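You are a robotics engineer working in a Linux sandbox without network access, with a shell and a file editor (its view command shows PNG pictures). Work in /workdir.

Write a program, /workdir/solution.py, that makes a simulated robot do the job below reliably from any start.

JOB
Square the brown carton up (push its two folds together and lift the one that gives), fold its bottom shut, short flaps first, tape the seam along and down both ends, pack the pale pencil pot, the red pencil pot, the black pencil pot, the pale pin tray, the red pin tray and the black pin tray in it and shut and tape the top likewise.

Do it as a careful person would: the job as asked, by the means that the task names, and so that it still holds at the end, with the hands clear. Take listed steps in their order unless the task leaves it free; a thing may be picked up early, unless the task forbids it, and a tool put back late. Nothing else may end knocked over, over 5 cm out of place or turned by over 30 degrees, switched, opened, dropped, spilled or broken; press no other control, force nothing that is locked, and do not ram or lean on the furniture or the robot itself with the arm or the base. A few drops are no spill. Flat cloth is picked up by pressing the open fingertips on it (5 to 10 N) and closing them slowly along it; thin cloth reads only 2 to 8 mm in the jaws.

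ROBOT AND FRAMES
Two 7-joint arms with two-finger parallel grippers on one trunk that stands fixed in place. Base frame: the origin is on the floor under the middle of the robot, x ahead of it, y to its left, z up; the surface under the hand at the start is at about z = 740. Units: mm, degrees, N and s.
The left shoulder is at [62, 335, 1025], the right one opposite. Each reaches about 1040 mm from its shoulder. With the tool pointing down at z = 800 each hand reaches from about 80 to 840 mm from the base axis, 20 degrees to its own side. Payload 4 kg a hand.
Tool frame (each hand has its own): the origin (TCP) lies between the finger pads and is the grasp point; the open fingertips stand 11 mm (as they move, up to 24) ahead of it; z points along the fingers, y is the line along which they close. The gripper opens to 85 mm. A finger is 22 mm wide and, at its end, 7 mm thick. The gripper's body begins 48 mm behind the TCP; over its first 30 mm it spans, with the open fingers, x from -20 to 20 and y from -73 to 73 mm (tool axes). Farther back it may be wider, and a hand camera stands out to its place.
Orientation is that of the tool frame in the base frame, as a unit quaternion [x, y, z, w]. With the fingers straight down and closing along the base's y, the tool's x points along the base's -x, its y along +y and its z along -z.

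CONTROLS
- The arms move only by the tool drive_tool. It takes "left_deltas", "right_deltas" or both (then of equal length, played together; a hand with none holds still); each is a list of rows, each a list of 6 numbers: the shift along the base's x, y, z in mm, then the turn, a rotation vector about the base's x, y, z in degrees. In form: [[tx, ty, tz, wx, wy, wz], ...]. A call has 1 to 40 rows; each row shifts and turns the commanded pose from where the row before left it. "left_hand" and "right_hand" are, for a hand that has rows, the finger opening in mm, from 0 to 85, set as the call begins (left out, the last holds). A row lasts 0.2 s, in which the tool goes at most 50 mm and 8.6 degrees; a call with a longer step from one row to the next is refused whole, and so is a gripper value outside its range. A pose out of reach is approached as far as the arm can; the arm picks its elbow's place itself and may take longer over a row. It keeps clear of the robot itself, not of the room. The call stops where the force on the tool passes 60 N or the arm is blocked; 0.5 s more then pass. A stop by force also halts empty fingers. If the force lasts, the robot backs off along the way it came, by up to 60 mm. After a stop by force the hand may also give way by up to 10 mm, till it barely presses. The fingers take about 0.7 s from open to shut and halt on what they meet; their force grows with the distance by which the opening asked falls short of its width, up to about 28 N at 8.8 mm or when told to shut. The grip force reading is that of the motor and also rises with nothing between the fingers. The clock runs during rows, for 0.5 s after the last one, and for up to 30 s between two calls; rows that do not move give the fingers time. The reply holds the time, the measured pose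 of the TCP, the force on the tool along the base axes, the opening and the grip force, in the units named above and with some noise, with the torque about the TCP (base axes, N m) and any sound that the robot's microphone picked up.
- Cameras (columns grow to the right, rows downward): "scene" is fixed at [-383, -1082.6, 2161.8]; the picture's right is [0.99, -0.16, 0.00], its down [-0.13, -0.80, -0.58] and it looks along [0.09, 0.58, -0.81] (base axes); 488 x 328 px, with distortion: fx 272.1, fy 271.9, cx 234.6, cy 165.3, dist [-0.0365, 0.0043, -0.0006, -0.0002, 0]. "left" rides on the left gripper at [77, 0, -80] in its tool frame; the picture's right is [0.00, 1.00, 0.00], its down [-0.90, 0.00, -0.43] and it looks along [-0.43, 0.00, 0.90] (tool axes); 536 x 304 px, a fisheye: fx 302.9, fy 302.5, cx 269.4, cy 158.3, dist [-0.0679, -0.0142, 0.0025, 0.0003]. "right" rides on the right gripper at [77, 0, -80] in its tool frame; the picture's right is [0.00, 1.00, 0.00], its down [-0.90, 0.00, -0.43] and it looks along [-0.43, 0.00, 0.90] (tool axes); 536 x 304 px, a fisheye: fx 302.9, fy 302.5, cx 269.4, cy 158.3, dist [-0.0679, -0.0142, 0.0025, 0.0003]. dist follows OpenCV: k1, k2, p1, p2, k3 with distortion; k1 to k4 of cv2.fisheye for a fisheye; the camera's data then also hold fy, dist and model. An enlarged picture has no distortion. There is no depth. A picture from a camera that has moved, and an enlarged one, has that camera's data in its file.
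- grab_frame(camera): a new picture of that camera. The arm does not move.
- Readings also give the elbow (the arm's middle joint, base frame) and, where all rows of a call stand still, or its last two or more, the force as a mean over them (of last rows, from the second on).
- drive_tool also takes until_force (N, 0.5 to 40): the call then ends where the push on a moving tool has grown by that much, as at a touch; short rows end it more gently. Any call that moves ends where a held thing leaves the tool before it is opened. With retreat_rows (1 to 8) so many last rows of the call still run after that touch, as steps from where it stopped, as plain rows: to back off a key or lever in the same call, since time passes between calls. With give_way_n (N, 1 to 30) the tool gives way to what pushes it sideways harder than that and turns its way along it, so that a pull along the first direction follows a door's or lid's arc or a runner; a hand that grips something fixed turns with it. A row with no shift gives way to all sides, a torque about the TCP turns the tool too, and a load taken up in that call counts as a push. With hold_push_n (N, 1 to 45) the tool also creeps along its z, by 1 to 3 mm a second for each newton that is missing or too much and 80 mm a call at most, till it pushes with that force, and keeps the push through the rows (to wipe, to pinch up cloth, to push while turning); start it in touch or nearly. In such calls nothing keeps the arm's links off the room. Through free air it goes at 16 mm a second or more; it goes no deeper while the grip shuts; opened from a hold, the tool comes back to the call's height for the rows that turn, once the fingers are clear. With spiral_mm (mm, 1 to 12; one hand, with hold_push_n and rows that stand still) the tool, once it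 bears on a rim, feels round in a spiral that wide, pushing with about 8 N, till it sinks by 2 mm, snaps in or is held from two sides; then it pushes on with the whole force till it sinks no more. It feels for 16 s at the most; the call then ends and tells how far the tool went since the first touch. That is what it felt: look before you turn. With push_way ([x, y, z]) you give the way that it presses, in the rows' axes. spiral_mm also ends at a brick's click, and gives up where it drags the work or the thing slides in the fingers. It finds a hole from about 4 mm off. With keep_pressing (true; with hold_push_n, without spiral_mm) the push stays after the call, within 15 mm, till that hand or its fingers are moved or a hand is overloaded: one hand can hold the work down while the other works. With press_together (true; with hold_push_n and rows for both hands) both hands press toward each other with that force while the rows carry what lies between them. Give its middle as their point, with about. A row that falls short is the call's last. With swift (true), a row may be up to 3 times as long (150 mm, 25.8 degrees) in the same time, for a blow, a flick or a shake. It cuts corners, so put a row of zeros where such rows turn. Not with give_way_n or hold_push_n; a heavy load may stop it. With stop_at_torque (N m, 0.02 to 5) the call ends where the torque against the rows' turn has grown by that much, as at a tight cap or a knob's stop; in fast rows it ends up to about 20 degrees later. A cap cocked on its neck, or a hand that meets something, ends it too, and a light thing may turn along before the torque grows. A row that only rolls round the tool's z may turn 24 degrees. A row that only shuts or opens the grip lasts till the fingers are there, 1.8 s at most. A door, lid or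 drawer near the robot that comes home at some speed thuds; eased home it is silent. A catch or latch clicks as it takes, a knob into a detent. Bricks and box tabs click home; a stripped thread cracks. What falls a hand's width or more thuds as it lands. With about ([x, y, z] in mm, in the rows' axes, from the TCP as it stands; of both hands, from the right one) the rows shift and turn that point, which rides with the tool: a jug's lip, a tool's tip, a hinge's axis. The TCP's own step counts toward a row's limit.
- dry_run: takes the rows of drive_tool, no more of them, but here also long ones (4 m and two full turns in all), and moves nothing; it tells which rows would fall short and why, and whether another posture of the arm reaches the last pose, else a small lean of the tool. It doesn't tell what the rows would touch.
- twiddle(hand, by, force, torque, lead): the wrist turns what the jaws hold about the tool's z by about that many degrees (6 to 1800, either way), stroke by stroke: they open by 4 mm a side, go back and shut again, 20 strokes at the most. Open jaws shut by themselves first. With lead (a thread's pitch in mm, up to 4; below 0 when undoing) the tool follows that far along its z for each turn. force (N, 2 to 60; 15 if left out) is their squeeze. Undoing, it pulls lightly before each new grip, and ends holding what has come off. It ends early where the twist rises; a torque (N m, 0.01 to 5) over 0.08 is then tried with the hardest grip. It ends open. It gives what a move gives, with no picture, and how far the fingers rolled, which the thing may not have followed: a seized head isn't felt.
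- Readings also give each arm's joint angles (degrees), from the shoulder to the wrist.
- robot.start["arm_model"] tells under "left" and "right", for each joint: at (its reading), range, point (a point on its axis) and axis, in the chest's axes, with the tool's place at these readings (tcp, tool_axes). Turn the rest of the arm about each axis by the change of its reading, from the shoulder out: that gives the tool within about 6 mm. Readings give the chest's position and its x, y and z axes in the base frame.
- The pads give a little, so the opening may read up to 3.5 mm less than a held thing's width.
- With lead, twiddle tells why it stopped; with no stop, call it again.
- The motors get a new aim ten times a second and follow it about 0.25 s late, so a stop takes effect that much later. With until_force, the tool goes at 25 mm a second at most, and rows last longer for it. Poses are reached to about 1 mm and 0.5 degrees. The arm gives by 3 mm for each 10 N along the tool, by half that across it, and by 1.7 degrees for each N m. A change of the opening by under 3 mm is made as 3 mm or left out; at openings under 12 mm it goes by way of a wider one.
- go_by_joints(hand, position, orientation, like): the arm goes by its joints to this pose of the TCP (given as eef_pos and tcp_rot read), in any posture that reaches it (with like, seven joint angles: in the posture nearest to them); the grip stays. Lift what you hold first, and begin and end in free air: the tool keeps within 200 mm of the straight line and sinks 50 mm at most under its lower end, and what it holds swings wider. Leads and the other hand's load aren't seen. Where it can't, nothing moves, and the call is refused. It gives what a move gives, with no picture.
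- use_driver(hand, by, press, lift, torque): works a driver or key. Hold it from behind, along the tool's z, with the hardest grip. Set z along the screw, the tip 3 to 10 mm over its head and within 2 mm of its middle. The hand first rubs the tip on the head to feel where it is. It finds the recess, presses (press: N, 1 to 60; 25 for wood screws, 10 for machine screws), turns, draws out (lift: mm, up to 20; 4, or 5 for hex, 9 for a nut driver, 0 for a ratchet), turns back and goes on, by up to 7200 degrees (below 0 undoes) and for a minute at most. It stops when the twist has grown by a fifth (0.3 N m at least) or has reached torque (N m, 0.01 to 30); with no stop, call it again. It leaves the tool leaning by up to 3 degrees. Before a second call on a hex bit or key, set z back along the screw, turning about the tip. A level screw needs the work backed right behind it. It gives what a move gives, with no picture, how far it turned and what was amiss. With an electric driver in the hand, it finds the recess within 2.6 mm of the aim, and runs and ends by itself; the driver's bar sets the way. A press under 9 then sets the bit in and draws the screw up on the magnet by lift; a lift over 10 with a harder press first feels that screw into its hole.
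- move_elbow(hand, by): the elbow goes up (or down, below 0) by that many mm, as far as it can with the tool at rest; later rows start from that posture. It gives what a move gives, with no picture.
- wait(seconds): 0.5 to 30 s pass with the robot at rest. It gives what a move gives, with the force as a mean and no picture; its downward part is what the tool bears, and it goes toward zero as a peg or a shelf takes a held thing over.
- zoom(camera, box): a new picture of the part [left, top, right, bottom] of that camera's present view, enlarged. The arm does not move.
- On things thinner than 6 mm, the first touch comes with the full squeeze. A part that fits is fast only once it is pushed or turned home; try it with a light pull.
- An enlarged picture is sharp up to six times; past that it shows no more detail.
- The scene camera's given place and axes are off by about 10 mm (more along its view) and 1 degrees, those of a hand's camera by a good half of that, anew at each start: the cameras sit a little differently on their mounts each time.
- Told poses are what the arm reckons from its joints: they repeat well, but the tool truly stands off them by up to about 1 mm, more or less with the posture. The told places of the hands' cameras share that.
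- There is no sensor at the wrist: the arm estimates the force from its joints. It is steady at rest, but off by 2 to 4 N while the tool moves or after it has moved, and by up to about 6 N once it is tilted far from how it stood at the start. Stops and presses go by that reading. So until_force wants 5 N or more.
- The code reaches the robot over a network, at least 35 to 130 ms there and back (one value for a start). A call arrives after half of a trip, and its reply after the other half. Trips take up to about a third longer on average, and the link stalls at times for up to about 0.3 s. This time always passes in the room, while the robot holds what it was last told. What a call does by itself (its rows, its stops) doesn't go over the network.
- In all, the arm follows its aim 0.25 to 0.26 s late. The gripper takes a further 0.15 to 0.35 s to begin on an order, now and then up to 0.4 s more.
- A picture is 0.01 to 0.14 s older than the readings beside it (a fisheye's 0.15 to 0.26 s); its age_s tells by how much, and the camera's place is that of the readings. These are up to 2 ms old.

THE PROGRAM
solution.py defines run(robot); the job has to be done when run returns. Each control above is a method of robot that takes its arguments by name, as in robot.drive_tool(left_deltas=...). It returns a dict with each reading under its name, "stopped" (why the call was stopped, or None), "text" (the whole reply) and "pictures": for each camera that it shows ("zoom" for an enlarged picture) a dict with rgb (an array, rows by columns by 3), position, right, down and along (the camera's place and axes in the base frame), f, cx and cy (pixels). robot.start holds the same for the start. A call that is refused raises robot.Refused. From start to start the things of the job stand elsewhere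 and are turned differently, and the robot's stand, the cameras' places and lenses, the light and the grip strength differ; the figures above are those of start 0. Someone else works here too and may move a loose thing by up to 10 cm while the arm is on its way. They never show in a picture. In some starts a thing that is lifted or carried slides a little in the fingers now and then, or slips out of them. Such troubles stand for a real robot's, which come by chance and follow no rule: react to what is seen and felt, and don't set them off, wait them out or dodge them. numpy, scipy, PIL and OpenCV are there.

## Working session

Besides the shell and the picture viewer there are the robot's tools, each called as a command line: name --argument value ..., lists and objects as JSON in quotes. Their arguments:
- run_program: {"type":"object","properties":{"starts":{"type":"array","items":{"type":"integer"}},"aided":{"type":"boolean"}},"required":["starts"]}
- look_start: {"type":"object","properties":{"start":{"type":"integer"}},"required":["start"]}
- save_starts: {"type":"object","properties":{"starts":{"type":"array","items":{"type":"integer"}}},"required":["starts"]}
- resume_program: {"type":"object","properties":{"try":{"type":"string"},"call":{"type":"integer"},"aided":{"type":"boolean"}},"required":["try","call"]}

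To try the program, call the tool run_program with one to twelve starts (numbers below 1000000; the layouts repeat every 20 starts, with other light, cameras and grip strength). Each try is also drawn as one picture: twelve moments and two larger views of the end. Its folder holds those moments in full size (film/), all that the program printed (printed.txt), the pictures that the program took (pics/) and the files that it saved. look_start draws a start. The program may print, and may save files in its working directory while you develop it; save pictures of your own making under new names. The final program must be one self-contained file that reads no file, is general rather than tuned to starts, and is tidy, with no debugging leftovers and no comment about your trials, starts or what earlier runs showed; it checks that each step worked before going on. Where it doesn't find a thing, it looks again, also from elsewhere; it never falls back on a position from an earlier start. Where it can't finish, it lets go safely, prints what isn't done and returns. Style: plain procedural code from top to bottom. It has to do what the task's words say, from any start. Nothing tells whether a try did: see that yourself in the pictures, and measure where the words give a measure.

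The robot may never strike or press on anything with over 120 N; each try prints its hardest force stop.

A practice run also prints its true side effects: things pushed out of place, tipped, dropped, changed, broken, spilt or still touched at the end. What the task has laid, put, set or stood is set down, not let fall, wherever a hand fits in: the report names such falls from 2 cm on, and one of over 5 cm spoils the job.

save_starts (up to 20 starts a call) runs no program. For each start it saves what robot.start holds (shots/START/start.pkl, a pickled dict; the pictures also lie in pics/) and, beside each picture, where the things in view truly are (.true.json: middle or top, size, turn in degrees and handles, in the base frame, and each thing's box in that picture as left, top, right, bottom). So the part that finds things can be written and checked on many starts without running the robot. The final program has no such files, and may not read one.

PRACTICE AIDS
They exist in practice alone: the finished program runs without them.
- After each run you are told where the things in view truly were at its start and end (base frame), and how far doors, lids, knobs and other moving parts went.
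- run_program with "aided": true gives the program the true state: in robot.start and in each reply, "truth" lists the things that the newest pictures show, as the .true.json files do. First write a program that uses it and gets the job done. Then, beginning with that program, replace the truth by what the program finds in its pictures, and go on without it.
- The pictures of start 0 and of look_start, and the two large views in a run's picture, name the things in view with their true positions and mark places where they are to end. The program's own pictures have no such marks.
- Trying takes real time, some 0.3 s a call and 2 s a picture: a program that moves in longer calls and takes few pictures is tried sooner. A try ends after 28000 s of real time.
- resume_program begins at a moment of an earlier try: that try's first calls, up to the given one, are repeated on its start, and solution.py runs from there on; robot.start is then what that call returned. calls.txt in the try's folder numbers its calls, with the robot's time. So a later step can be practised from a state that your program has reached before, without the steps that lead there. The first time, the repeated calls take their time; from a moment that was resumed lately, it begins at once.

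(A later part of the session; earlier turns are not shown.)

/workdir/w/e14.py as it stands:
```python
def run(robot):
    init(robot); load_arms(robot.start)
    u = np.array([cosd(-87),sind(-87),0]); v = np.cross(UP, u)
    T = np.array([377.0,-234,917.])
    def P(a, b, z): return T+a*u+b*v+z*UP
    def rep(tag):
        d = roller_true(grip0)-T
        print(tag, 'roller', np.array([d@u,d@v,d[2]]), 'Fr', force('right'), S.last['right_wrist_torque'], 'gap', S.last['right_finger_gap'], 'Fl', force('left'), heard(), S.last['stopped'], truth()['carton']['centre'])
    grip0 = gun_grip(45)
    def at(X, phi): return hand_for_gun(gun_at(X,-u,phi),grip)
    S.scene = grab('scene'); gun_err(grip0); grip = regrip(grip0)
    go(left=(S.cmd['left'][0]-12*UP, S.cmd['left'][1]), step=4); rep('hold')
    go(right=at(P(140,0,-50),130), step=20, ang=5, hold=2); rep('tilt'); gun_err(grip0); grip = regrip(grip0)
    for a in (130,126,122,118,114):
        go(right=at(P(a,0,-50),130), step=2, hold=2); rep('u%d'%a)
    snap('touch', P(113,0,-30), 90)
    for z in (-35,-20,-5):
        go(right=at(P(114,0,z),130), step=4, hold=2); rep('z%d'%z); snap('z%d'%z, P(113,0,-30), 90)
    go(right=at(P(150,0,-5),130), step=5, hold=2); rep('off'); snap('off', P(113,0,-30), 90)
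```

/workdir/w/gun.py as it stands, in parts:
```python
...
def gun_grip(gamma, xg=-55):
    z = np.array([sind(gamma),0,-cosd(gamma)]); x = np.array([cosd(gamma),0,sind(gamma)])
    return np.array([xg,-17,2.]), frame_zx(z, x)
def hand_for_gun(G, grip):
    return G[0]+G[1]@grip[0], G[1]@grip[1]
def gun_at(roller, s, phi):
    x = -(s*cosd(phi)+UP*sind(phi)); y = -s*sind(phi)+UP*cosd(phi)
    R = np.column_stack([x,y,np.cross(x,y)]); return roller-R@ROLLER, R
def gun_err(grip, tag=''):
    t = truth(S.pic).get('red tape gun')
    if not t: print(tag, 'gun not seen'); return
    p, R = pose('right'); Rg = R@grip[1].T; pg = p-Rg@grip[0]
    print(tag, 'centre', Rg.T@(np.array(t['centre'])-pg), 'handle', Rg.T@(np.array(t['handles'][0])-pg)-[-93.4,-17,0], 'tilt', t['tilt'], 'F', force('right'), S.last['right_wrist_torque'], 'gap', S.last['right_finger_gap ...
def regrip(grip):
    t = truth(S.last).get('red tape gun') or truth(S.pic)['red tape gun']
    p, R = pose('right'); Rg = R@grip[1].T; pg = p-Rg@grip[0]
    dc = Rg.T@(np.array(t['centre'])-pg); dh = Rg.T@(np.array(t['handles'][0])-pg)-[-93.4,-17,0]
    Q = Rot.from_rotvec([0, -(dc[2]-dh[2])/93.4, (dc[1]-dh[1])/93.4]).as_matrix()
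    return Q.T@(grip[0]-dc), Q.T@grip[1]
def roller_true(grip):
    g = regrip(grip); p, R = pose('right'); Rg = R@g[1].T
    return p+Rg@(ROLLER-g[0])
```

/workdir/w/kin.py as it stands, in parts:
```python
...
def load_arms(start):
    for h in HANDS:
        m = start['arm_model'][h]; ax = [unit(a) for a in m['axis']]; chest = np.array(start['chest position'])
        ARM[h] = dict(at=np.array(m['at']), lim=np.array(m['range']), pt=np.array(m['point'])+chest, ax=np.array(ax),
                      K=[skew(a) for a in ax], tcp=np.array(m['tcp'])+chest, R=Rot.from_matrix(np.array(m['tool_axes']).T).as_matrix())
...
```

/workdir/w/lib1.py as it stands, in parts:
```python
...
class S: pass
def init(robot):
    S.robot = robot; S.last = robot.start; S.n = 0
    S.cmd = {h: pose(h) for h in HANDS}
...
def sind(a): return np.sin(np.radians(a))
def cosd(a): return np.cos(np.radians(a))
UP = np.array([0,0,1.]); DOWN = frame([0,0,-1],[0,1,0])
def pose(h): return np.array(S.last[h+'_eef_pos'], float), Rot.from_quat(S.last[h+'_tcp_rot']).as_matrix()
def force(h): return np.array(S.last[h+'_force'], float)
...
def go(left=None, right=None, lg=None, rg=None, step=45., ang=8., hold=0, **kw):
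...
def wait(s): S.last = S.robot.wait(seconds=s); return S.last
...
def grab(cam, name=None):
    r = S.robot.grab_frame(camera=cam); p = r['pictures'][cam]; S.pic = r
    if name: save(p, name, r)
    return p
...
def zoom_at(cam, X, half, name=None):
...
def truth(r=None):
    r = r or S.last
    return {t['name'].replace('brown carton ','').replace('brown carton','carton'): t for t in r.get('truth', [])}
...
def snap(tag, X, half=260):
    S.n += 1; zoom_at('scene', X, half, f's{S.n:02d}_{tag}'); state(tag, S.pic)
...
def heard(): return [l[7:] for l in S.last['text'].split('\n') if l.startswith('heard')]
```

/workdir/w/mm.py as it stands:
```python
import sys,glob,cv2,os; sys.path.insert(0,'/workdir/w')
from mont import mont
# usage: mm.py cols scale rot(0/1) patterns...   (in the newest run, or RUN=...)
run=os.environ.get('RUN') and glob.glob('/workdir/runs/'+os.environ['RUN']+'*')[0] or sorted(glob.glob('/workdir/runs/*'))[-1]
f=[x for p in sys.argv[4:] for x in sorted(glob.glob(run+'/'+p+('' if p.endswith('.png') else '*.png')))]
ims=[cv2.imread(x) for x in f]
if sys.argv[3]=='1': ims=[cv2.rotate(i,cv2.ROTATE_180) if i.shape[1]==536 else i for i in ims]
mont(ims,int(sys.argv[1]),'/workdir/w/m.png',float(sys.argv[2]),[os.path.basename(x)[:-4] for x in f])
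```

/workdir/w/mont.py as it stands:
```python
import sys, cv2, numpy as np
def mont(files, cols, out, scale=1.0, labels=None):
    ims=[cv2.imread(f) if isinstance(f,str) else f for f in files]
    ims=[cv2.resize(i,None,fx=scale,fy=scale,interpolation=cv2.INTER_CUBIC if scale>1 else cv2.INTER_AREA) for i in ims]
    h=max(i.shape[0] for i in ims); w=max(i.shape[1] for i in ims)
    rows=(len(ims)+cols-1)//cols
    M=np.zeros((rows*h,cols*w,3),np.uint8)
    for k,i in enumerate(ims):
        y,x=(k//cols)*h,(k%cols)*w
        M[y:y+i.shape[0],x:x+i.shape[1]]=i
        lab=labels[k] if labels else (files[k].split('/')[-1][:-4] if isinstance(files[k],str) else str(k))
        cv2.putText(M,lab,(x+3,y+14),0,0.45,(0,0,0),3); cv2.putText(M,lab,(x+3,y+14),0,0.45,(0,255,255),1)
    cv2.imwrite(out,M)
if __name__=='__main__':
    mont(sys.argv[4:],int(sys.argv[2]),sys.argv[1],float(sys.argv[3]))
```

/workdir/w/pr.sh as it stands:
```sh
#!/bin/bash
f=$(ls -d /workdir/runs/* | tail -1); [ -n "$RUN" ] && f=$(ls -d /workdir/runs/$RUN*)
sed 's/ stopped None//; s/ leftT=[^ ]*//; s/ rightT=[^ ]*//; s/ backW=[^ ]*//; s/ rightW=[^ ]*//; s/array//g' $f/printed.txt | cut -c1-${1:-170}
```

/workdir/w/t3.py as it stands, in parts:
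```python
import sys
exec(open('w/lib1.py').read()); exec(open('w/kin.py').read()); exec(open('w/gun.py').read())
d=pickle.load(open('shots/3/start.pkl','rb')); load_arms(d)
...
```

View /workdir/w/m.png

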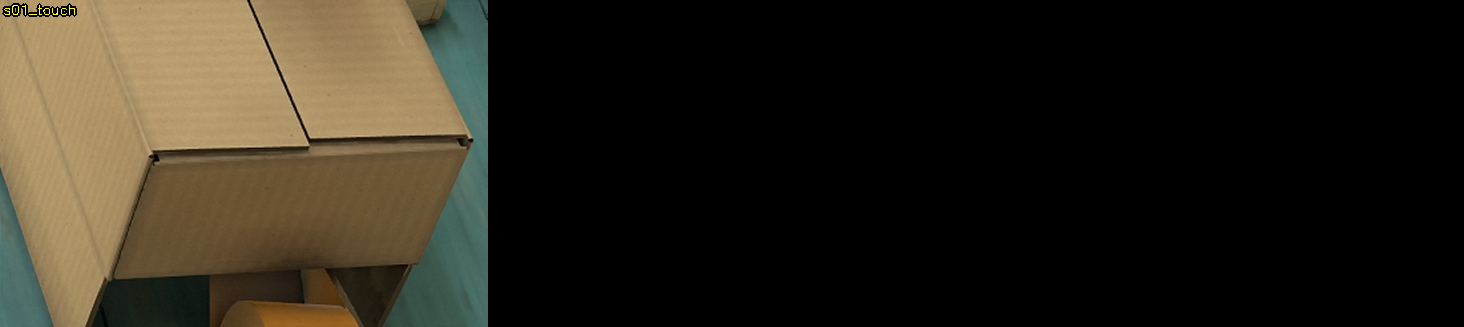

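```bash
cd /workdir; ls runs/027_start3/film; tail -12 runs/027_start3/calls.txt; python3 - <<'EOF'
import cv2,glob,numpy as np
fs=sorted(glob.glob('runs/027_start3/film/*.png'))
print(cv2.imread(fs[0]).shape)
ims=[cv2.resize(cv2.imread(f)[150:310,290:450],None,fx=2,fy=2,interpolation=cv2.INTER_CUBIC) for f in fs]
for i,f in zip(ims,fs): cv2.putText(i,f.split('/')[-1],(2,12),0,0.5,(0,255,255))
cv2.imwrite('w/m.png',np.vstack([np.hstack(ims[i:i+4]) for i in (0,4,8)]))
EOF
```

```text
00_212s.png
01_212s.png
02_214s.png
03_214s.png
04_214s.png
05_227s.png
06_227s.png
07_240s.png
08_240s.png
09_240s.png
10_240s.png
11_240s.png
93 214.4 s drive_tool
94 214.5 s grab_frame
95 215.8 s drive_tool
96 218.4 s drive_tool
97 227.1 s drive_tool
98 232.1 s drive_tool
99 233.5 s drive_tool
100 234.9 s drive_tool
101 236.3 s drive_tool
102 237.9 s drive_tool
103 238.1 s zoom
104 239.9 s drive_tool
(400, 640, 3)
```

View /workdir/w/m.png

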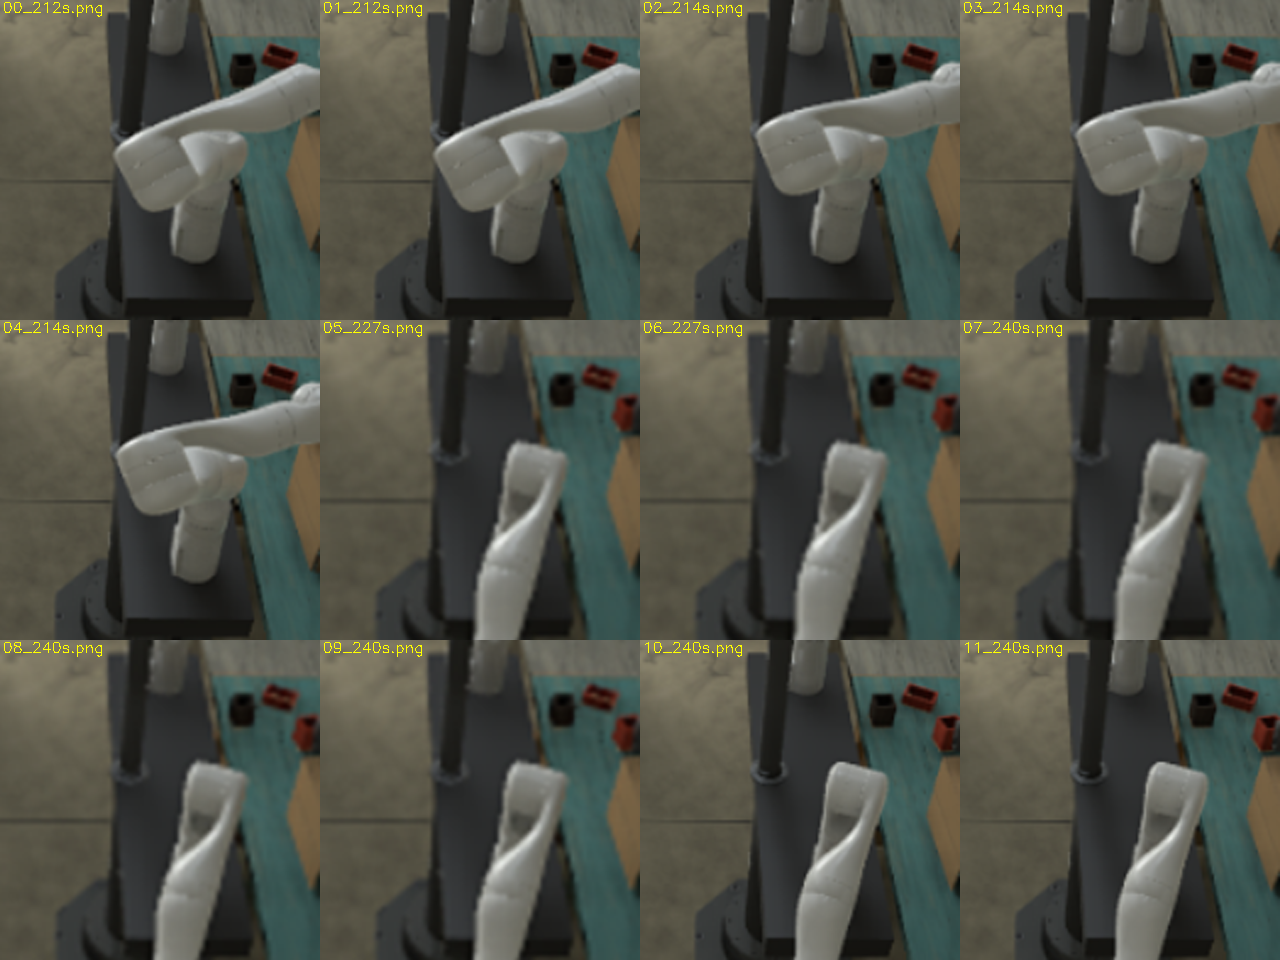

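```bash
cd /workdir; cat > w/film.py <<'EOF'
import cv2,glob,numpy as np,sys,os
run=os.environ.get('RUN') and glob.glob('/workdir/runs/'+os.environ['RUN']+'*')[0] or sorted(glob.glob('/workdir/runs/*'))[-1]
fs=sorted(glob.glob(run+'/film/*.png'))
if len(sys.argv)>1: fs=[fs[int(i)] for i in sys.argv[1:]]
ims=[cv2.resize(cv2.imread(f)[160:380,390:610],None,fx=1.6,fy=1.6,interpolation=cv2.INTER_CUBIC) for f in fs]
for i,f in zip(ims,fs): cv2.putText(i,f.split('/')[-1],(2,12),0,0.5,(0,255,255))
while len(ims)%4: ims.append(ims[0]*0)
cv2.imwrite('/workdir/w/m.png',np.vstack([np.hstack(ims[i:i+4]) for i in range(0,len(ims),4)]))
EOF
python3 w/film.py 0 2 5 11
```

```text
(no output)
```

View /workdir/w/m.png

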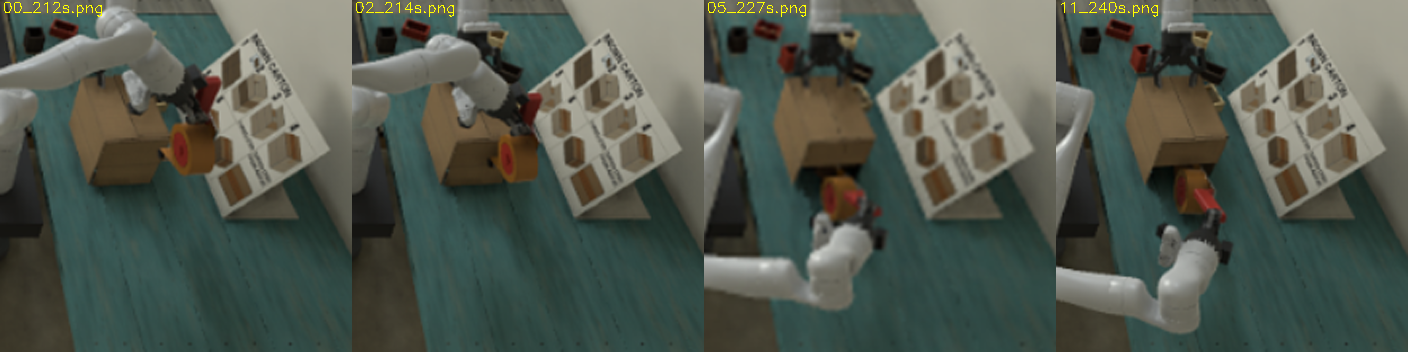

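```bash
cd /workdir; python3 - <<'EOF'
s=open('w/gun.py').read()
s=s.replace("    t = truth(S.last).get('red tape gun') or truth(S.pic)['red tape gun']\n","    grab('right'); t = truth(S.pic)['red tape gun']\n")
s=s.replace("    Q = Rot.from_rotvec([0, -(dc","    S.slip = 'dh %s ry %.1f rz %.1f'%(dh, -(dc[2]-dh[2])/1.63, (dc[1]-dh[1])/1.63)\n    Q = Rot.from_rotvec([0, -(dc")
open('w/gun.py','w').write(s)
s=open('w/e14.py').read()
s=s.replace("truth()['carton']['centre'])","S.slip)").replace(" gun_err(grip0);","").replace("'Fl', force('left'), ","")
s=s.replace("go(right=at(P(140,0,-50),130), step=20","go(right=[at(P(145,0,-50),f) for f in (95,105,115,125)], step=20").replace(",130)",",125)")
open('w/e14.py','w').write(s)
EOF
cat w/lib1.py w/kin.py w/box.py w/gun.py w/e14.py > solution.py
```

```text
(no output)
```

resume_program --try "024_start3" --call 93 --aided true

```text
start 3: the program ran to its end; ended at 238 s after 30 calls; force stops 0; side effects: carton back bottom is still touched; carton front bottom is still touched; tape gun is still touched; picture: runs/028_start3/film.png
truly, at the start (base frame, mm): brown carton middle [373.0, -155.0, 742.0], turned -90.0 degrees; pale pencil pot middle [572.0, 179.0, 775.0], turned -32.0 degrees; brown carton inside top [331.0, -155.0, 823.0], turned -90.0 degrees; red pencil pot middle [383.0, 103.0, 775.0], turned -168.0 degrees; black pencil pot middle [235.0, 185.0, 775.0], turned 3.0 degrees; pale pin tray middle [545.0, -47.0, 757.0], turned -80.0 degrees; red pin tray middle [345.0, 256.0, 757.0], turned 152.0 degrees; black pin tray middle [581.0, 64.0, 757.0], turned 144.0 degrees; leaflet middle [707.0, -235.0, 873.0], turned -90.0 degrees; brown carton front top flap middle [462.0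, -155.0, 742.0], turned to 0.0 degrees (shut 90.0, open 0.0); brown carton left top flap middle [458.0, -125.0, 748.0], turned to 0.0 degrees (shut 90.0, open 0.0); brown carton back top flap middle [462.0, -315.0, 751.0], turned to 0.0 degrees (shut 90.0, open 0.0); brown carton left wall middle [373.0, -125.0, 748.0], turned to 2.0 degrees (shut 90.0, open 0.0); brown carton back wall middle [373.0, -315.0, 751.0], turned to 178.0 degrees (shut 90.0, open 0.0); brown carton left bottom flap middle [288.0, -125.0, 748.0], turned to 0.0 degrees (shut 90.0, open 0.0); brown carton front bottom flap middle [284.0, -155.0, 742.0], turned to 0.0 degrees (shut 90.0, open 0.0)
truly, at the end (base frame, mm): brown carton middle [297.0, -238.0, 869.0], turned -87.0 degrees; pale pencil pot middle [572.0, 179.0, 775.0], turned -32.0 degrees; brown carton inside top [379.0, -234.0, 911.0], turned -87.0 degrees; red pencil pot middle [383.0, 103.0, 775.0], turned -168.0 degrees; black pencil pot middle [235.0, 185.0, 775.0], turned 3.0 degrees; pale pin tray middle [545.0, -47.0, 757.0], turned -80.0 degrees; red pin tray middle [345.0, 256.0, 757.0], turned 152.0 degrees; black pin tray middle [581.0, 64.0, 757.0], turned 144.0 degrees; brown carton left bottom flap middle [377.0, -160.0, 913.0], turned to 90.0 degrees (shut 90.0, open 0.0); brown carton back bottom flap middle [419.0, -227.0, 917.0], turned to 90.3 degrees (shut 90.0, open 0.0); brown carton left wall middle [373.0, -119.0, 869.0], turned to 91.8 degrees (shut 90.0, open 0.0); brown carton front bottom flap middle [338.0, -236.0, 917.0], turned to 90.3 degrees (shut 90.0, open 0.0); red tape gun middle [391.0, -506.0, 1000.0], turned 94.0 degrees; brown carton back wall middle [460.0, -225.0, 869.0], turned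 to 88.2 degrees (shut 90.0, open 0.0); brown carton right bottom flap middle [380.0, -302.0, 913.0], turned to 90.0 degrees (shut 90.0, open 0.0); brown carton front top flap middle [296.0, -238.0, 780.0], turned to -0.6 degrees (shut 90.0, open 0.0)
truly, parts that move: brown carton front top flap turns from 90 (shut) to 0 (open) degrees: 0 at the start, -0.6 to 0.6 on the way, -0.6 at the end; brown carton left top flap turns from 90 (shut) to 0 (open) degrees: 0 at the start, 0 to 0 on the way, 0 at the end; brown carton back top flap turns from 90 (shut) to 0 (open) degrees: 0 at the start, 0 to 0 on the way, 0 at the end; brown carton left wall turns from 90 (shut) to 0 (open) degrees: 2 at the start, 2 to 91.8 on the way, 91.8 at the end; brown carton back wall turns from 90 (shut) to 0 (open) degrees: 178 at the start, 88.2 to 178 on the way, 88.2 at the end; brown carton left bottom flap turns from 90 (shut) to 0 (open) degrees: 0 at the start, 0 to 90 on the way, 90 at the end; brown carton front bottom flap turns from 90 (shut) to 0 (open) degrees: 0 at the start, 0 to 90.3 on the way, 90.3 at the end; brown carton back bottom flap turns from 90 (shut) to 0 (open) degrees: 86.6 at the start, 86.6 to 90.3 on the way, 90.3 at the end
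hold roller [133.5  30.8 -53.3] Fr [ 0.9 -0.9 -7.3] [0.18, -0.23, -0.01] gap 22.0 [] None dh [ 4.4 -0.7  0.4] ry 7.8 rz 0.3
tilt roller [147.5  -0.2 -52.2] Fr [ 0.   0.  -5.2] [-0.02, -0.2, 0.19] gap 22.0 [] None dh [ 3.6 -0.3  0.9] ry 7.9 rz 0.7
u130 roller [129.3  -1.5 -48.3] Fr [ 0.7 -1.4 -7.8] [0.27, -0.53, 0.22] gap 22.0 [] None dh [ 3.7 -0.2  0. ] ry 7.4 rz 0.2
u126 roller [125.3  -1.3 -48.3] Fr [ 0.8 -2.9 -7. ] [0.37, -0.42, 0.33] gap 22.0 [] None dh [3.2 0.1 0.1] ry 7.4 rz 0.2
u122 roller [122.9  -1.  -50. ] Fr [ 0.6 -4.3 -7.7] [-0.08, -0.58, 0.16] gap 22.0 [] None dh [3.2 0.1 0. ] ry 7.4 rz 0.1
u118 roller [124.   -1.2 -52.9] Fr [ 0.  -8.5 -5.6] [-0.49, -0.63, 0.25] gap 22.0 [] None dh [ 2.9 -0.2  0.1] ry 7.2 rz 0.7
u114 roller [122.8   0.6 -54. ] Fr [  2.8 -10.3  -6. ] [-0.7, -0.5, 0.32] gap 22.4 [] None dh [ 3.9 -0.4  0.3] ry 7.6 rz 0.8
touch backB=90.3 backW=88.2 frontB=90.3 frontT=-0.6 leftB=90.0 leftT=0.0 leftW=91.8 rightB=90.0 | carton [297.0, -238.0, 869.0] y-87.0 t90 | red tape gun [390.0, -476.0, 954.0] y93.0 t90
z-35 roller [123.5  -2.1 -40. ] Fr [ 0.8 -8.4 -7.6] [-0.78, -0.54, -0.05] gap 22.4 ['rip'] None dh [ 3.5 -0.7  0. ] ry 7.0 rz 1.3
z-35 backB=90.3 backW=88.2 frontB=90.3 frontT=-0.6 leftB=90.0 leftW=91.8 rightB=90.0 rightW=91.8 | carton [297.0, -238.0, 869.0] y-87.0 t90 | red tape gun [389.0, -476.0, 969.0] y94.0 t90
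z-20 roller [123.5  -2.  -25. ] Fr [ 2.3 -7.5 -8.6] [-0.75, -0.48, -0.18] gap 22.4 ['rip'] None dh [ 3.2 -0.6 -0.2] ry 7.0 rz 1.2
z-20 backB=90.3 backW=88.2 frontB=90.3 frontT=-0.6 leftB=90.0 leftW=91.8 rightB=90.0 rightW=91.8 | carton [297.0, -238.0, 869.0] y-87.0 t90 | red tape gun [389.0, -476.0, 984.0] y94.0 t90
z-5 roller [123.5  -2.  -11. ] Fr [ 1.  -8.9 -7.1] [-0.6, -0.28, -0.01] gap 22.4 ['rip'] None dh [ 3.7 -0.1  0.2] ry 7.1 rz 1.2
z-5 backB=90.3 backW=88.2 frontB=90.3 frontT=-0.6 leftB=90.0 leftW=91.8 rightB=90.0 rightW=91.8 | carton [297.0, -237.0, 869.0] y-87.0 t90 | red tape gun [389.0, -476.0, 998.0] y94.0 t90
off roller [149.3  -1.5  -3.3] Fr [ 0.8 -2.2 -5.5] [0.15, -0.02, 0.23] gap 22.0 [] None dh [ 3.3 -0.5 -0.4] ry 7.3 rz 0.4
off backB=90.3 backW=88.2 frontB=90.3 frontT=-0.6 leftB=90.0 leftW=91.8 rightB=90.0 rightW=91.8 | carton [297.0, -238.0, 869.0] y-87.0 t90 | red tape gun [391.0, -506.0, 1000.0] y94.0 t90
```

```bash
cd /workdir; w/pr.sh 200 | grep -v backB | head -8; python3 w/mm.py 3 1.0 0 's0'
```

```text
hold roller [133.5  30.8 -53.3] Fr [ 0.9 -0.9 -7.3] [0.18, -0.23, -0.01] gap 22.0 [] None dh [ 4.4 -0.7  0.4] ry 7.8 rz 0.3
tilt roller [147.5  -0.2 -52.2] Fr [ 0.   0.  -5.2] [-0.02, -0.2, 0.19] gap 22.0 [] None dh [ 3.6 -0.3  0.9] ry 7.9 rz 0.7
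u130 roller [129.3  -1.5 -48.3] Fr [ 0.7 -1.4 -7.8] [0.27, -0.53, 0.22] gap 22.0 [] None dh [ 3.7 -0.2  0. ] ry 7.4 rz 0.2
u126 roller [125.3  -1.3 -48.3] Fr [ 0.8 -2.9 -7. ] [0.37, -0.42, 0.33] gap 22.0 [] None dh [3.2 0.1 0.1] ry 7.4 rz 0.2
u122 roller [122.9  -1.  -50. ] Fr [ 0.6 -4.3 -7.7] [-0.08, -0.58, 0.16] gap 22.0 [] None dh [3.2 0.1 0. ] ry 7.4 rz 0.1
u118 roller [124.   -1.2 -52.9] Fr [ 0.  -8.5 -5.6] [-0.49, -0.63, 0.25] gap 22.0 [] None dh [ 2.9 -0.2  0.1] ry 7.2 rz 0.7
u114 roller [122.8   0.6 -54. ] Fr [  2.8 -10.3  -6. ] [-0.7, -0.5, 0.32] gap 22.4 [] None dh [ 3.9 -0.4  0.3] ry 7.6 rz 0.8
z-35 roller [123.5  -2.1 -40. ] Fr [ 0.8 -8.4 -7.6] [-0.78, -0.54, -0.05] gap 22.4 ['rip'] None dh [ 3.5 -0.7  0. ] ry 7.0 rz 1.3
```

View /workdir/w/m.png

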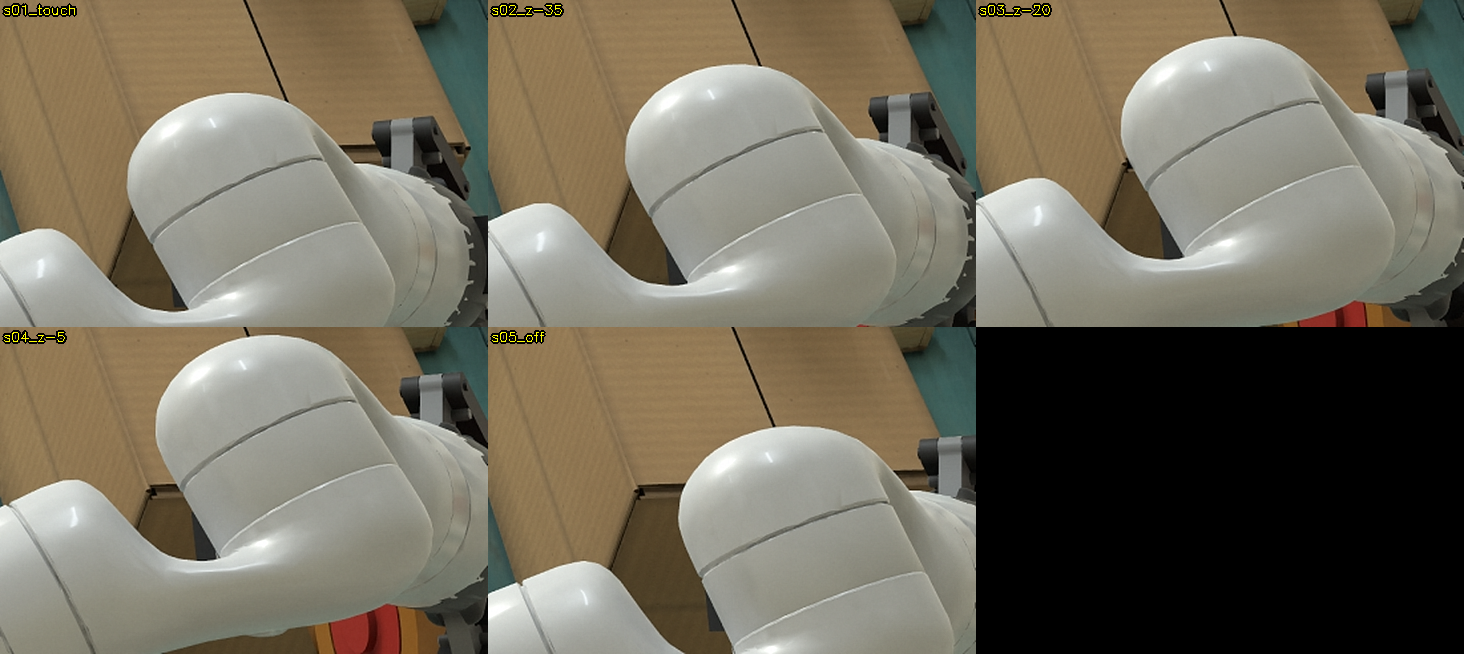

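```bash
cd /workdir; tail -2 runs/028_start3/calls.txt; cat > w/e15.py <<'EOF'
def run(robot):
    init(robot); load_arms(robot.start)
    u = np.array([cosd(-87),sind(-87),0]); v = np.cross(UP, u)
    T = np.array([379.0,-234,917.])
    def P(a, b, z): return T+a*u+b*v+z*UP
    def rep(tag):
        d = roller_true(grip0)-T
        print(tag, 'roller', np.array([d@u,d@v,d[2]]), 'Fr', force('right'), S.last['right_wrist_torque'], 'gap', S.last['right_finger_gap'], heard(), S.last['stopped'], S.slip)
    grip0 = gun_grip(45)
    def at(X, phi): return hand_for_gun(gun_at(X,-u,phi),grip)
    S.scene = grab('scene'); grip = regrip(grip0)
    go(right=[at(P(150,0,40),105), at(P(105,0,40),80)], step=20, ang=5, hold=2); rep('above'); zoom_at('scene', P(113,0,-10), 90, 's01')
    grip = regrip(grip0)
    go(right=at(P(105,0,18),80), step=6, hold=2); rep('18')
    a = 105
    for z in (13,12,11,10,8):
        go(right=at(P(a,0,z),80), step=2, hold=1); a -= 20
        go(right=at(P(a,0,z),80), step=5, hold=2); rep('z%d u%d'%(z,a))
    zoom_at('scene', P(70,0,-10), 110, 's02')
    go(right=at(P(a,0,60),80), step=8, hold=2); rep('up'); zoom_at('scene', P(70,0,-10), 110, 's03')
EOF
cat w/lib1.py w/kin.py w/box.py w/gun.py w/e15.py > solution.py
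```

```text
122 237.8 s grab_frame
123 237.9 s zoom
```

resume_program --try "028_start3" --call 123 --aided true

```text
start 3: the program ran to its end; ended at 262 s after 27 calls; force stops 0; side effects: carton back bottom is still touched; carton front bottom is still touched; tape gun is still touched; picture: runs/029_start3/film.png
truly, at the start (base frame, mm): brown carton middle [373.0, -155.0, 742.0], turned -90.0 degrees; pale pencil pot middle [572.0, 179.0, 775.0], turned -32.0 degrees; brown carton inside top [331.0, -155.0, 823.0], turned -90.0 degrees; red pencil pot middle [383.0, 103.0, 775.0], turned -168.0 degrees; black pencil pot middle [235.0, 185.0, 775.0], turned 3.0 degrees; pale pin tray middle [545.0, -47.0, 757.0], turned -80.0 degrees; red pin tray middle [345.0, 256.0, 757.0], turned 152.0 degrees; black pin tray middle [581.0, 64.0, 757.0], turned 144.0 degrees; leaflet middle [707.0, -235.0, 873.0], turned -90.0 degrees; brown carton front top flap middle [462.0, -155.0, 742.0], turned to 0.0 degrees (shut 90.0, open 0.0); brown carton left top flap middle [458.0, -125.0, 748.0], turned to 0.0 degrees (shut 90.0, open 0.0); brown carton back top flap middle [462.0, -315.0, 751.0], turned to 0.0 degrees (shut 90.0, open 0.0); brown carton left wall middle [373.0, -125.0, 748.0], turned to 2.0 degrees (shut 90.0, open 0.0); brown carton back wall middle [373.0, -315.0, 751.0], turned to 178.0 degrees (shut 90.0, open 0.0); brown carton left bottom flap middle [288.0, -125.0, 748.0], turned to 0.0 degrees (shut 90.0, open 0.0); brown carton front bottom flap middle [284.0, -155.0, 742.0], turned to 0.0 degrees (shut 90.0, open 0.0)
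truly, at the end (base frame, mm): brown carton middle [297.0, -238.0, 869.0], turned -87.0 degrees; pale pencil pot middle [572.0, 179.0, 775.0], turned -32.0 degrees; brown carton inside top [379.0, -234.0, 911.0], turned -87.0 degrees; red pencil pot middle [383.0, 103.0, 775.0], turned -168.0 degrees; pale pin tray middle [545.0, -47.0, 757.0], turned -80.0 degrees; red pin tray middle [345.0, 256.0, 757.0], turned 152.0 degrees; black pin tray middle [581.0, 64.0, 757.0], turned 144.0 degrees; brown carton left bottom flap middle [377.0, -160.0, 913.0], turned to 90.0 degrees (shut 90.0, open 0.0); brown carton back bottom flap middle [420.0, -227.0, 917.0], turned to 90.3 degrees (shut 90.0, open 0.0); brown carton left wall middle [374.0, -120.0, 869.0], turned to 91.8 degrees (shut 90.0, open 0.0); brown carton front bottom flap middle [338.0, -236.0, 917.0], turned to 90.3 degrees (shut 90.0, open 0.0); red tape gun middle [380.0, -264.0, 1124.0], turned -87.0 degrees; brown carton back wall middle [460.0, -225.0, 869.0], turned to 88.2 degrees (shut 90.0, open 0.0); brown carton right bottom flap middle [381.0, -302.0, 913.0], turned to 90.0 degrees (shut 90.0, open 0.0); brown carton front top flap middle [297.0, -238.0, 780.0], turned to -0.7 degrees (shut 90.0, open 0.0); brown carton right wall middle [384.0, -343.0, 869.0], turned to 91.8 degrees (shut 90.0, open 0.0)
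truly, parts that move: brown carton front top flap turns from 90 (shut) to 0 (open) degrees: 0 at the start, -0.7 to 0 on the way, -0.7 at the end; brown carton left top flap turns from 90 (shut) to 0 (open) degrees: 0 at the start, 0 to 0 on the way, 0 at the end; brown carton back top flap turns from 90 (shut) to 0 (open) degrees: 0 at the start, 0 to 2.2 on the way, 2.2 at the end; brown carton left wall turns from 90 (shut) to 0 (open) degrees: 2 at the start, 2 to 91.8 on the way, 91.8 at the end; brown carton back wall turns from 90 (shut) to 0 (open) degrees: 178 at the start, 88.2 to 178 on the way, 88.2 at the end; brown carton left bottom flap turns from 90 (shut) to 0 (open) degrees: 0 at the start, 0 to 90 on the way, 90 at the end; brown carton front bottom flap turns from 90 (shut) to 0 (open) degrees: 0 at the start, 0 to 90.3 on the way, 90.3 at the end; brown carton back bottom flap turns from 90 (shut) to 0 (open) degrees: 86.6 at the start, 86.6 to 90.3 on the way, 90.3 at the end
above roller [102.6  -0.3  40.1] Fr [ 1.1 -2.5 -5.5] [0.34, -0.11, 0.13] gap 22.0 [] None dh [3.6 0.1 1.1] ry 7.3 rz -0.0
18 roller [106.7   0.4  17.6] Fr [ 0.6 -1.5 -6.6] [0.41, -0.28, 0.16] gap 22.0 [] None dh [ 3.7 -0.7  0.5] ry 7.4 rz 0.7
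z13 u85 roller [85.2  1.5 13.9] Fr [ 1.5 -0.5 -2.8] [0.12, -0.09, -0.09] gap 22.0 ['rip'] None dh [3.4 0.4 0.1] ry 7.4 rz -0.1
z12 u65 roller [68.   0.3 13.6] Fr [ 1.1 -2.1  1.3] [0.13, -0.22, -0.04] gap 22.0 ['rip'] None dh [ 4.  -0.4 -0.1] ry 7.2 rz 0.4
z11 u45 roller [47.9 -0.6 13.6] Fr [ 0.6 -3.1  2.8] [0.14, -0.42, 0.09] gap 22.0 ['rip'] None dh [ 4.1 -0.3  0.6] ry 7.1 rz 0.4
z10 u25 roller [30.6  2.  13.3] Fr [ 1.9 -2.8  6.4] [0.0, 0.02, 0.02] gap 22.0 ['rip'] None dh [ 4.  -0.5  0.8] ry 7.7 rz 0.8
z8 u5 roller [10.5  2.2 13.3] Fr [ 1.3 -4.7  9.9] [0.02, -0.15, 0.22] gap 22.0 ['rip'] None dh [ 4.  -0.6  0.9] ry 7.6 rz 0.6
up roller [ 6.5 -1.8 58.6] Fr [ 2.2 -1.1 -7.1] [0.15, -0.17, -0.06] gap 22.0 [] None dh [ 3.7 -0.8 -0.2] ry 6.7 rz 0.6
```

```bash
cd /workdir; python3 w/mm.py 3 1.0 0 's0'
```

```text
(no output)
```

View /workdir/w/m.png

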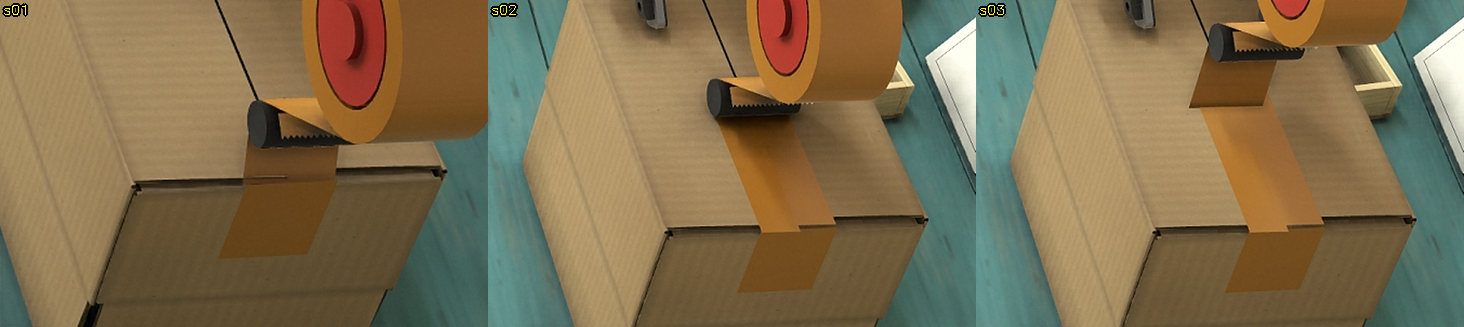

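```bash
cd /workdir; tail -2 runs/029_start3/calls.txt; cat > w/e16.py <<'EOF'
def run(robot):
    init(robot); load_arms(robot.start)
    u = np.array([cosd(-87),sind(-87),0]); v = np.cross(UP, u)
    T = np.array([379.0,-234,917.])
    def P(a, b, z): return T+a*u+b*v+z*UP
    def rep(tag):
        d = roller_true(grip0)-T
        print(tag, 'roller', np.array([d@u,d@v,d[2]]), 'Fr', force('right'), 'gap', S.last['right_finger_gap'], heard(), S.last['stopped'], S.slip)
    grip0 = gun_grip(45)
    def at(X, phi): return hand_for_gun(gun_at(X,-u,phi),grip)
    S.scene = grab('scene'); grip = regrip(grip0)
    p, R = pose('left')
    go(left=[(p+40*UP,R), (p+[0,250,120],R)], step=25); wait(2); snap('free', P(0,0,0), 160)
    go(right=at(P(5,0,160),80), step=10, hold=2); rep('high'); snap('high', P(0,0,30), 160)
    go(right=at(P(5,0,20),80), step=15, hold=1)
    go(right=at(P(5,0,11.5),80), step=3, hold=1); rep('down')
    go(right=at(P(-60,0,11.5),80), step=10, hold=2); rep('on'); snap('on', P(0,0,0), 160)
    for f in (100,120,130,140,150):
        go(right=[at(P(-60,0,12.5),g) for g in (f-10,f-5,f)], ang=5, hold=2); rep('phi%d'%f)
    snap('tilt', P(0,0,0), 160)
    go(right=[at(P(-60,0,50),150), at(P(-70,0,60),110), at(P(-80,0,70),80)], step=12, hold=2); rep('off'); snap('off', P(0,0,0), 160)
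EOF
cat w/lib1.py w/kin.py w/box.py w/gun.py w/e16.py > solution.py
```

```text
149 262.3 s grab_frame
150 262.4 s zoom
```

resume_program --try "029_start3" --call 150 --aided true

```text
start 3: the program ran to its end; ended at 296 s after 28 calls; force stops 0; side effects: tape gun is still touched; picture: runs/030_start3/film.png
truly, at the start (base frame, mm): brown carton middle [373.0, -155.0, 742.0], turned -90.0 degrees; pale pencil pot middle [572.0, 179.0, 775.0], turned -32.0 degrees; brown carton inside top [331.0, -155.0, 823.0], turned -90.0 degrees; red pencil pot middle [383.0, 103.0, 775.0], turned -168.0 degrees; black pencil pot middle [235.0, 185.0, 775.0], turned 3.0 degrees; pale pin tray middle [545.0, -47.0, 757.0], turned -80.0 degrees; red pin tray middle [345.0, 256.0, 757.0], turned 152.0 degrees; black pin tray middle [581.0, 64.0, 757.0], turned 144.0 degrees; leaflet middle [707.0, -235.0, 873.0], turned -90.0 degrees; brown carton front top flap middle [462.0, -155.0, 742.0], turned to 0.0 degrees (shut 90.0, open 0.0); brown carton left top flap middle [458.0, -125.0, 748.0], turned to 0.0 degrees (shut 90.0, open 0.0); brown carton back top flap middle [462.0, -315.0, 751.0], turned to 0.0 degrees (shut 90.0, open 0.0); brown carton left wall middle [373.0, -125.0, 748.0], turned to 2.0 degrees (shut 90.0, open 0.0); brown carton back wall middle [373.0, -315.0, 751.0], turned to 178.0 degrees (shut 90.0, open 0.0); brown carton left bottom flap middle [288.0, -125.0, 748.0], turned to 0.0 degrees (shut 90.0, open 0.0); brown carton front bottom flap middle [284.0, -155.0, 742.0], turned to 0.0 degrees (shut 90.0, open 0.0)
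truly, at the end (base frame, mm): brown carton middle [294.0, -237.0, 869.0], turned -87.0 degrees; pale pencil pot middle [572.0, 179.0, 775.0], turned -32.0 degrees; brown carton inside top [375.0, -234.0, 911.0], turned -87.0 degrees; red pencil pot middle [383.0, 103.0, 775.0], turned -168.0 degrees; black pencil pot middle [235.0, 185.0, 775.0], turned 3.0 degrees; pale pin tray middle [545.0, -47.0, 757.0], turned -80.0 degrees; red pin tray middle [345.0, 256.0, 757.0], turned 152.0 degrees; black pin tray middle [581.0, 64.0, 757.0], turned 144.0 degrees; red tape gun middle [377.0, -176.0, 1153.0], turned -110.0 degrees; brown carton left wall middle [370.0, -119.0, 869.0], turned to 91.8 degrees (shut 90.0, open 0.0); brown carton left bottom flap middle [373.0, -160.0, 913.0], turned to 90.0 degrees (shut 90.0, open 0.0); brown carton back bottom flap middle [416.0, -227.0, 917.0], turned to 90.3 degrees (shut 90.0, open 0.0); brown carton front bottom flap middle [334.0, -236.0, 917.0], turned to 90.3 degrees (shut 90.0, open 0.0); brown carton right bottom flap middle [377.0, -302.0, 913.0], turned to 90.0 degrees (shut 90.0, open 0.0); brown carton back wall middle [457.0, -225.0, 869.0], turned to 88.2 degrees (shut 90.0, open 0.0); brown carton right wall middle [380.0, -343.0, 869.0], turned to 91.8 degrees (shut 90.0, open 0.0)
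truly, parts that move: brown carton front top flap turns from 90 (shut) to 0 (open) degrees: 0 at the start, -0.7 to 0.9 on the way, 0.9 at the end; brown carton left top flap turns from 90 (shut) to 0 (open) degrees: 0 at the start, 0 to 0 on the way, 0 at the end; brown carton back top flap turns from 90 (shut) to 0 (open) degrees: 0 at the start, 0 to 0 on the way, 0 at the end; brown carton left wall turns from 90 (shut) to 0 (open) degrees: 2 at the start, 2 to 91.8 on the way, 91.8 at the end; brown carton back wall turns from 90 (shut) to 0 (open) degrees: 178 at the start, 88.2 to 178 on the way, 88.2 at the end; brown carton left bottom flap turns from 90 (shut) to 0 (open) degrees: 0 at the start, 0 to 90 on the way, 90 at the end; brown carton front bottom flap turns from 90 (shut) to 0 (open) degrees: 0 at the start, 0 to 90.3 on the way, 90.3 at the end; brown carton back bottom flap turns from 90 (shut) to 0 (open) degrees: 90.3 at the start, 90.2 to 90.3 on the way, 90.3 at the end
free backB=90.3 backW=88.2 frontB=90.3 leftB=90.0 leftW=91.8 rightB=90.0 rightW=91.8 | carton [295.0, -237.0, 869.0] y-87.0 t90 | red tape gun [381.0, -264.0, 1124.0] y-87.0 t90
high roller [  4.4   3.4 160.2] Fr [ 2.8 -1.6 -6.3] gap 22.0 ['snap'] None dh [3.3 0.3 0.7] ry 7.9 rz -0.2
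high backB=90.3 backW=88.2 frontB=90.3 frontT=0.9 leftB=90.0 leftW=91.8 rightB=90.0 | carton [295.0, -237.0, 869.0] y-87.0 t90 | red tape gun [382.0, -265.0, 1225.0] y-85.0 t90
down roller [ 5.8  0.8 12.9] Fr [ 1.8 -1.9 -2.5] gap 22.0 [] None dh [ 3.4 -0.1  0.6] ry 7.2 rz 0.4
on roller [-61.9   0.5  13.2] Fr [ 2.8 -3.3  0.1] gap 22.0 ['rip, rip'] None dh [ 3.3 -0.6  0.2] ry 7.2 rz 0.2
on backB=90.3 backW=88.2 frontB=90.3 frontT=0.9 leftB=90.0 leftW=91.8 rightB=90.0 rightW=91.8 | carton [295.0, -237.0, 869.0] y-87.0 t90 | red tape gun [377.0, -199.0, 1078.0] y-84.0 t90
phi100 roller [-62.3   1.6  13.6] Fr [ 2.1 -2.1 -2. ] gap 22.0 [] None dh [3.7 0.1 0.4] ry 7.3 rz 0.0
phi120 roller [-60.6  -0.1  14.1] Fr [ 0.6 -1.5 -5.6] gap 22.0 [] None dh [ 3.3 -0.5  0. ] ry 6.8 rz 0.2
phi130 roller [-58.8   0.9  13.5] Fr [ 0.7 -3.6 -3.3] gap 22.0 [] None dh [ 4.2 -0.5 -0.5] ry 7.0 rz 0.4
phi140 roller [-55.6  -0.   41.9] Fr [  2.3 -10.   25.9] gap 22.0 [] None dh [ 1.3  0.8 -2.4] ry 4.0 rz -1.2
phi150 roller [-47.1  -8.9  97. ] Fr [ 1.3 -8.8 15.8] gap 34.8 [] None dh [-11.6  15.9  -8.4] ry -0.2 rz -17.8
tilt backB=90.3 backW=88.2 frontB=90.3 leftB=90.0 rightB=90.0 rightT=0.0 rightW=91.8 | carton [294.0, -237.0, 869.0] y-87.0 t90 | red tape gun [387.0, -333.0, 987.0] y99.0 t90
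off roller [-86.9  -7.5  88.8] Fr [ 0.8 -1.7 -5.6] gap 22.0 [] None dh [-15.9   0.6  -5.1] ry 3.1 rz -0.6
off backB=90.3 backW=88.2 frontB=90.3 leftB=90.0 leftW=91.8 rightB=90.0 rightW=91.8 | carton [294.0, -237.0, 869.0] y-87.0 t90 | red tape gun [377.0, -176.0, 1153.0] y-110.0 t86
```

```bash
cd /workdir; w/pr.sh 200 | head -4; python3 w/mm.py 3 1.0 0 's0'
```

```text
free backB=90.3 frontB=90.3 leftB=90.0 leftW=91.8 rightB=90.0 | carton [295.0, -237.0, 869.0] y-87.0 t90 | red tape gun [381.0, -264.0, 1124.0] y-87.0 t90
high roller [  4.4   3.4 160.2] Fr [ 2.8 -1.6 -6.3] gap 22.0 ['snap'] None dh [3.3 0.3 0.7] ry 7.9 rz -0.2
high backB=90.3 frontB=90.3 frontT=0.9 leftB=90.0 leftW=91.8 rightB=90.0 | carton [295.0, -237.0, 869.0] y-87.0 t90 | red tape gun [382.0, -265.0, 1225.0] y-85.0 t90
down roller [ 5.8  0.8 12.9] Fr [ 1.8 -1.9 -2.5] gap 22.0 [] None dh [ 3.4 -0.1  0.6] ry 7.2 rz 0.4
```

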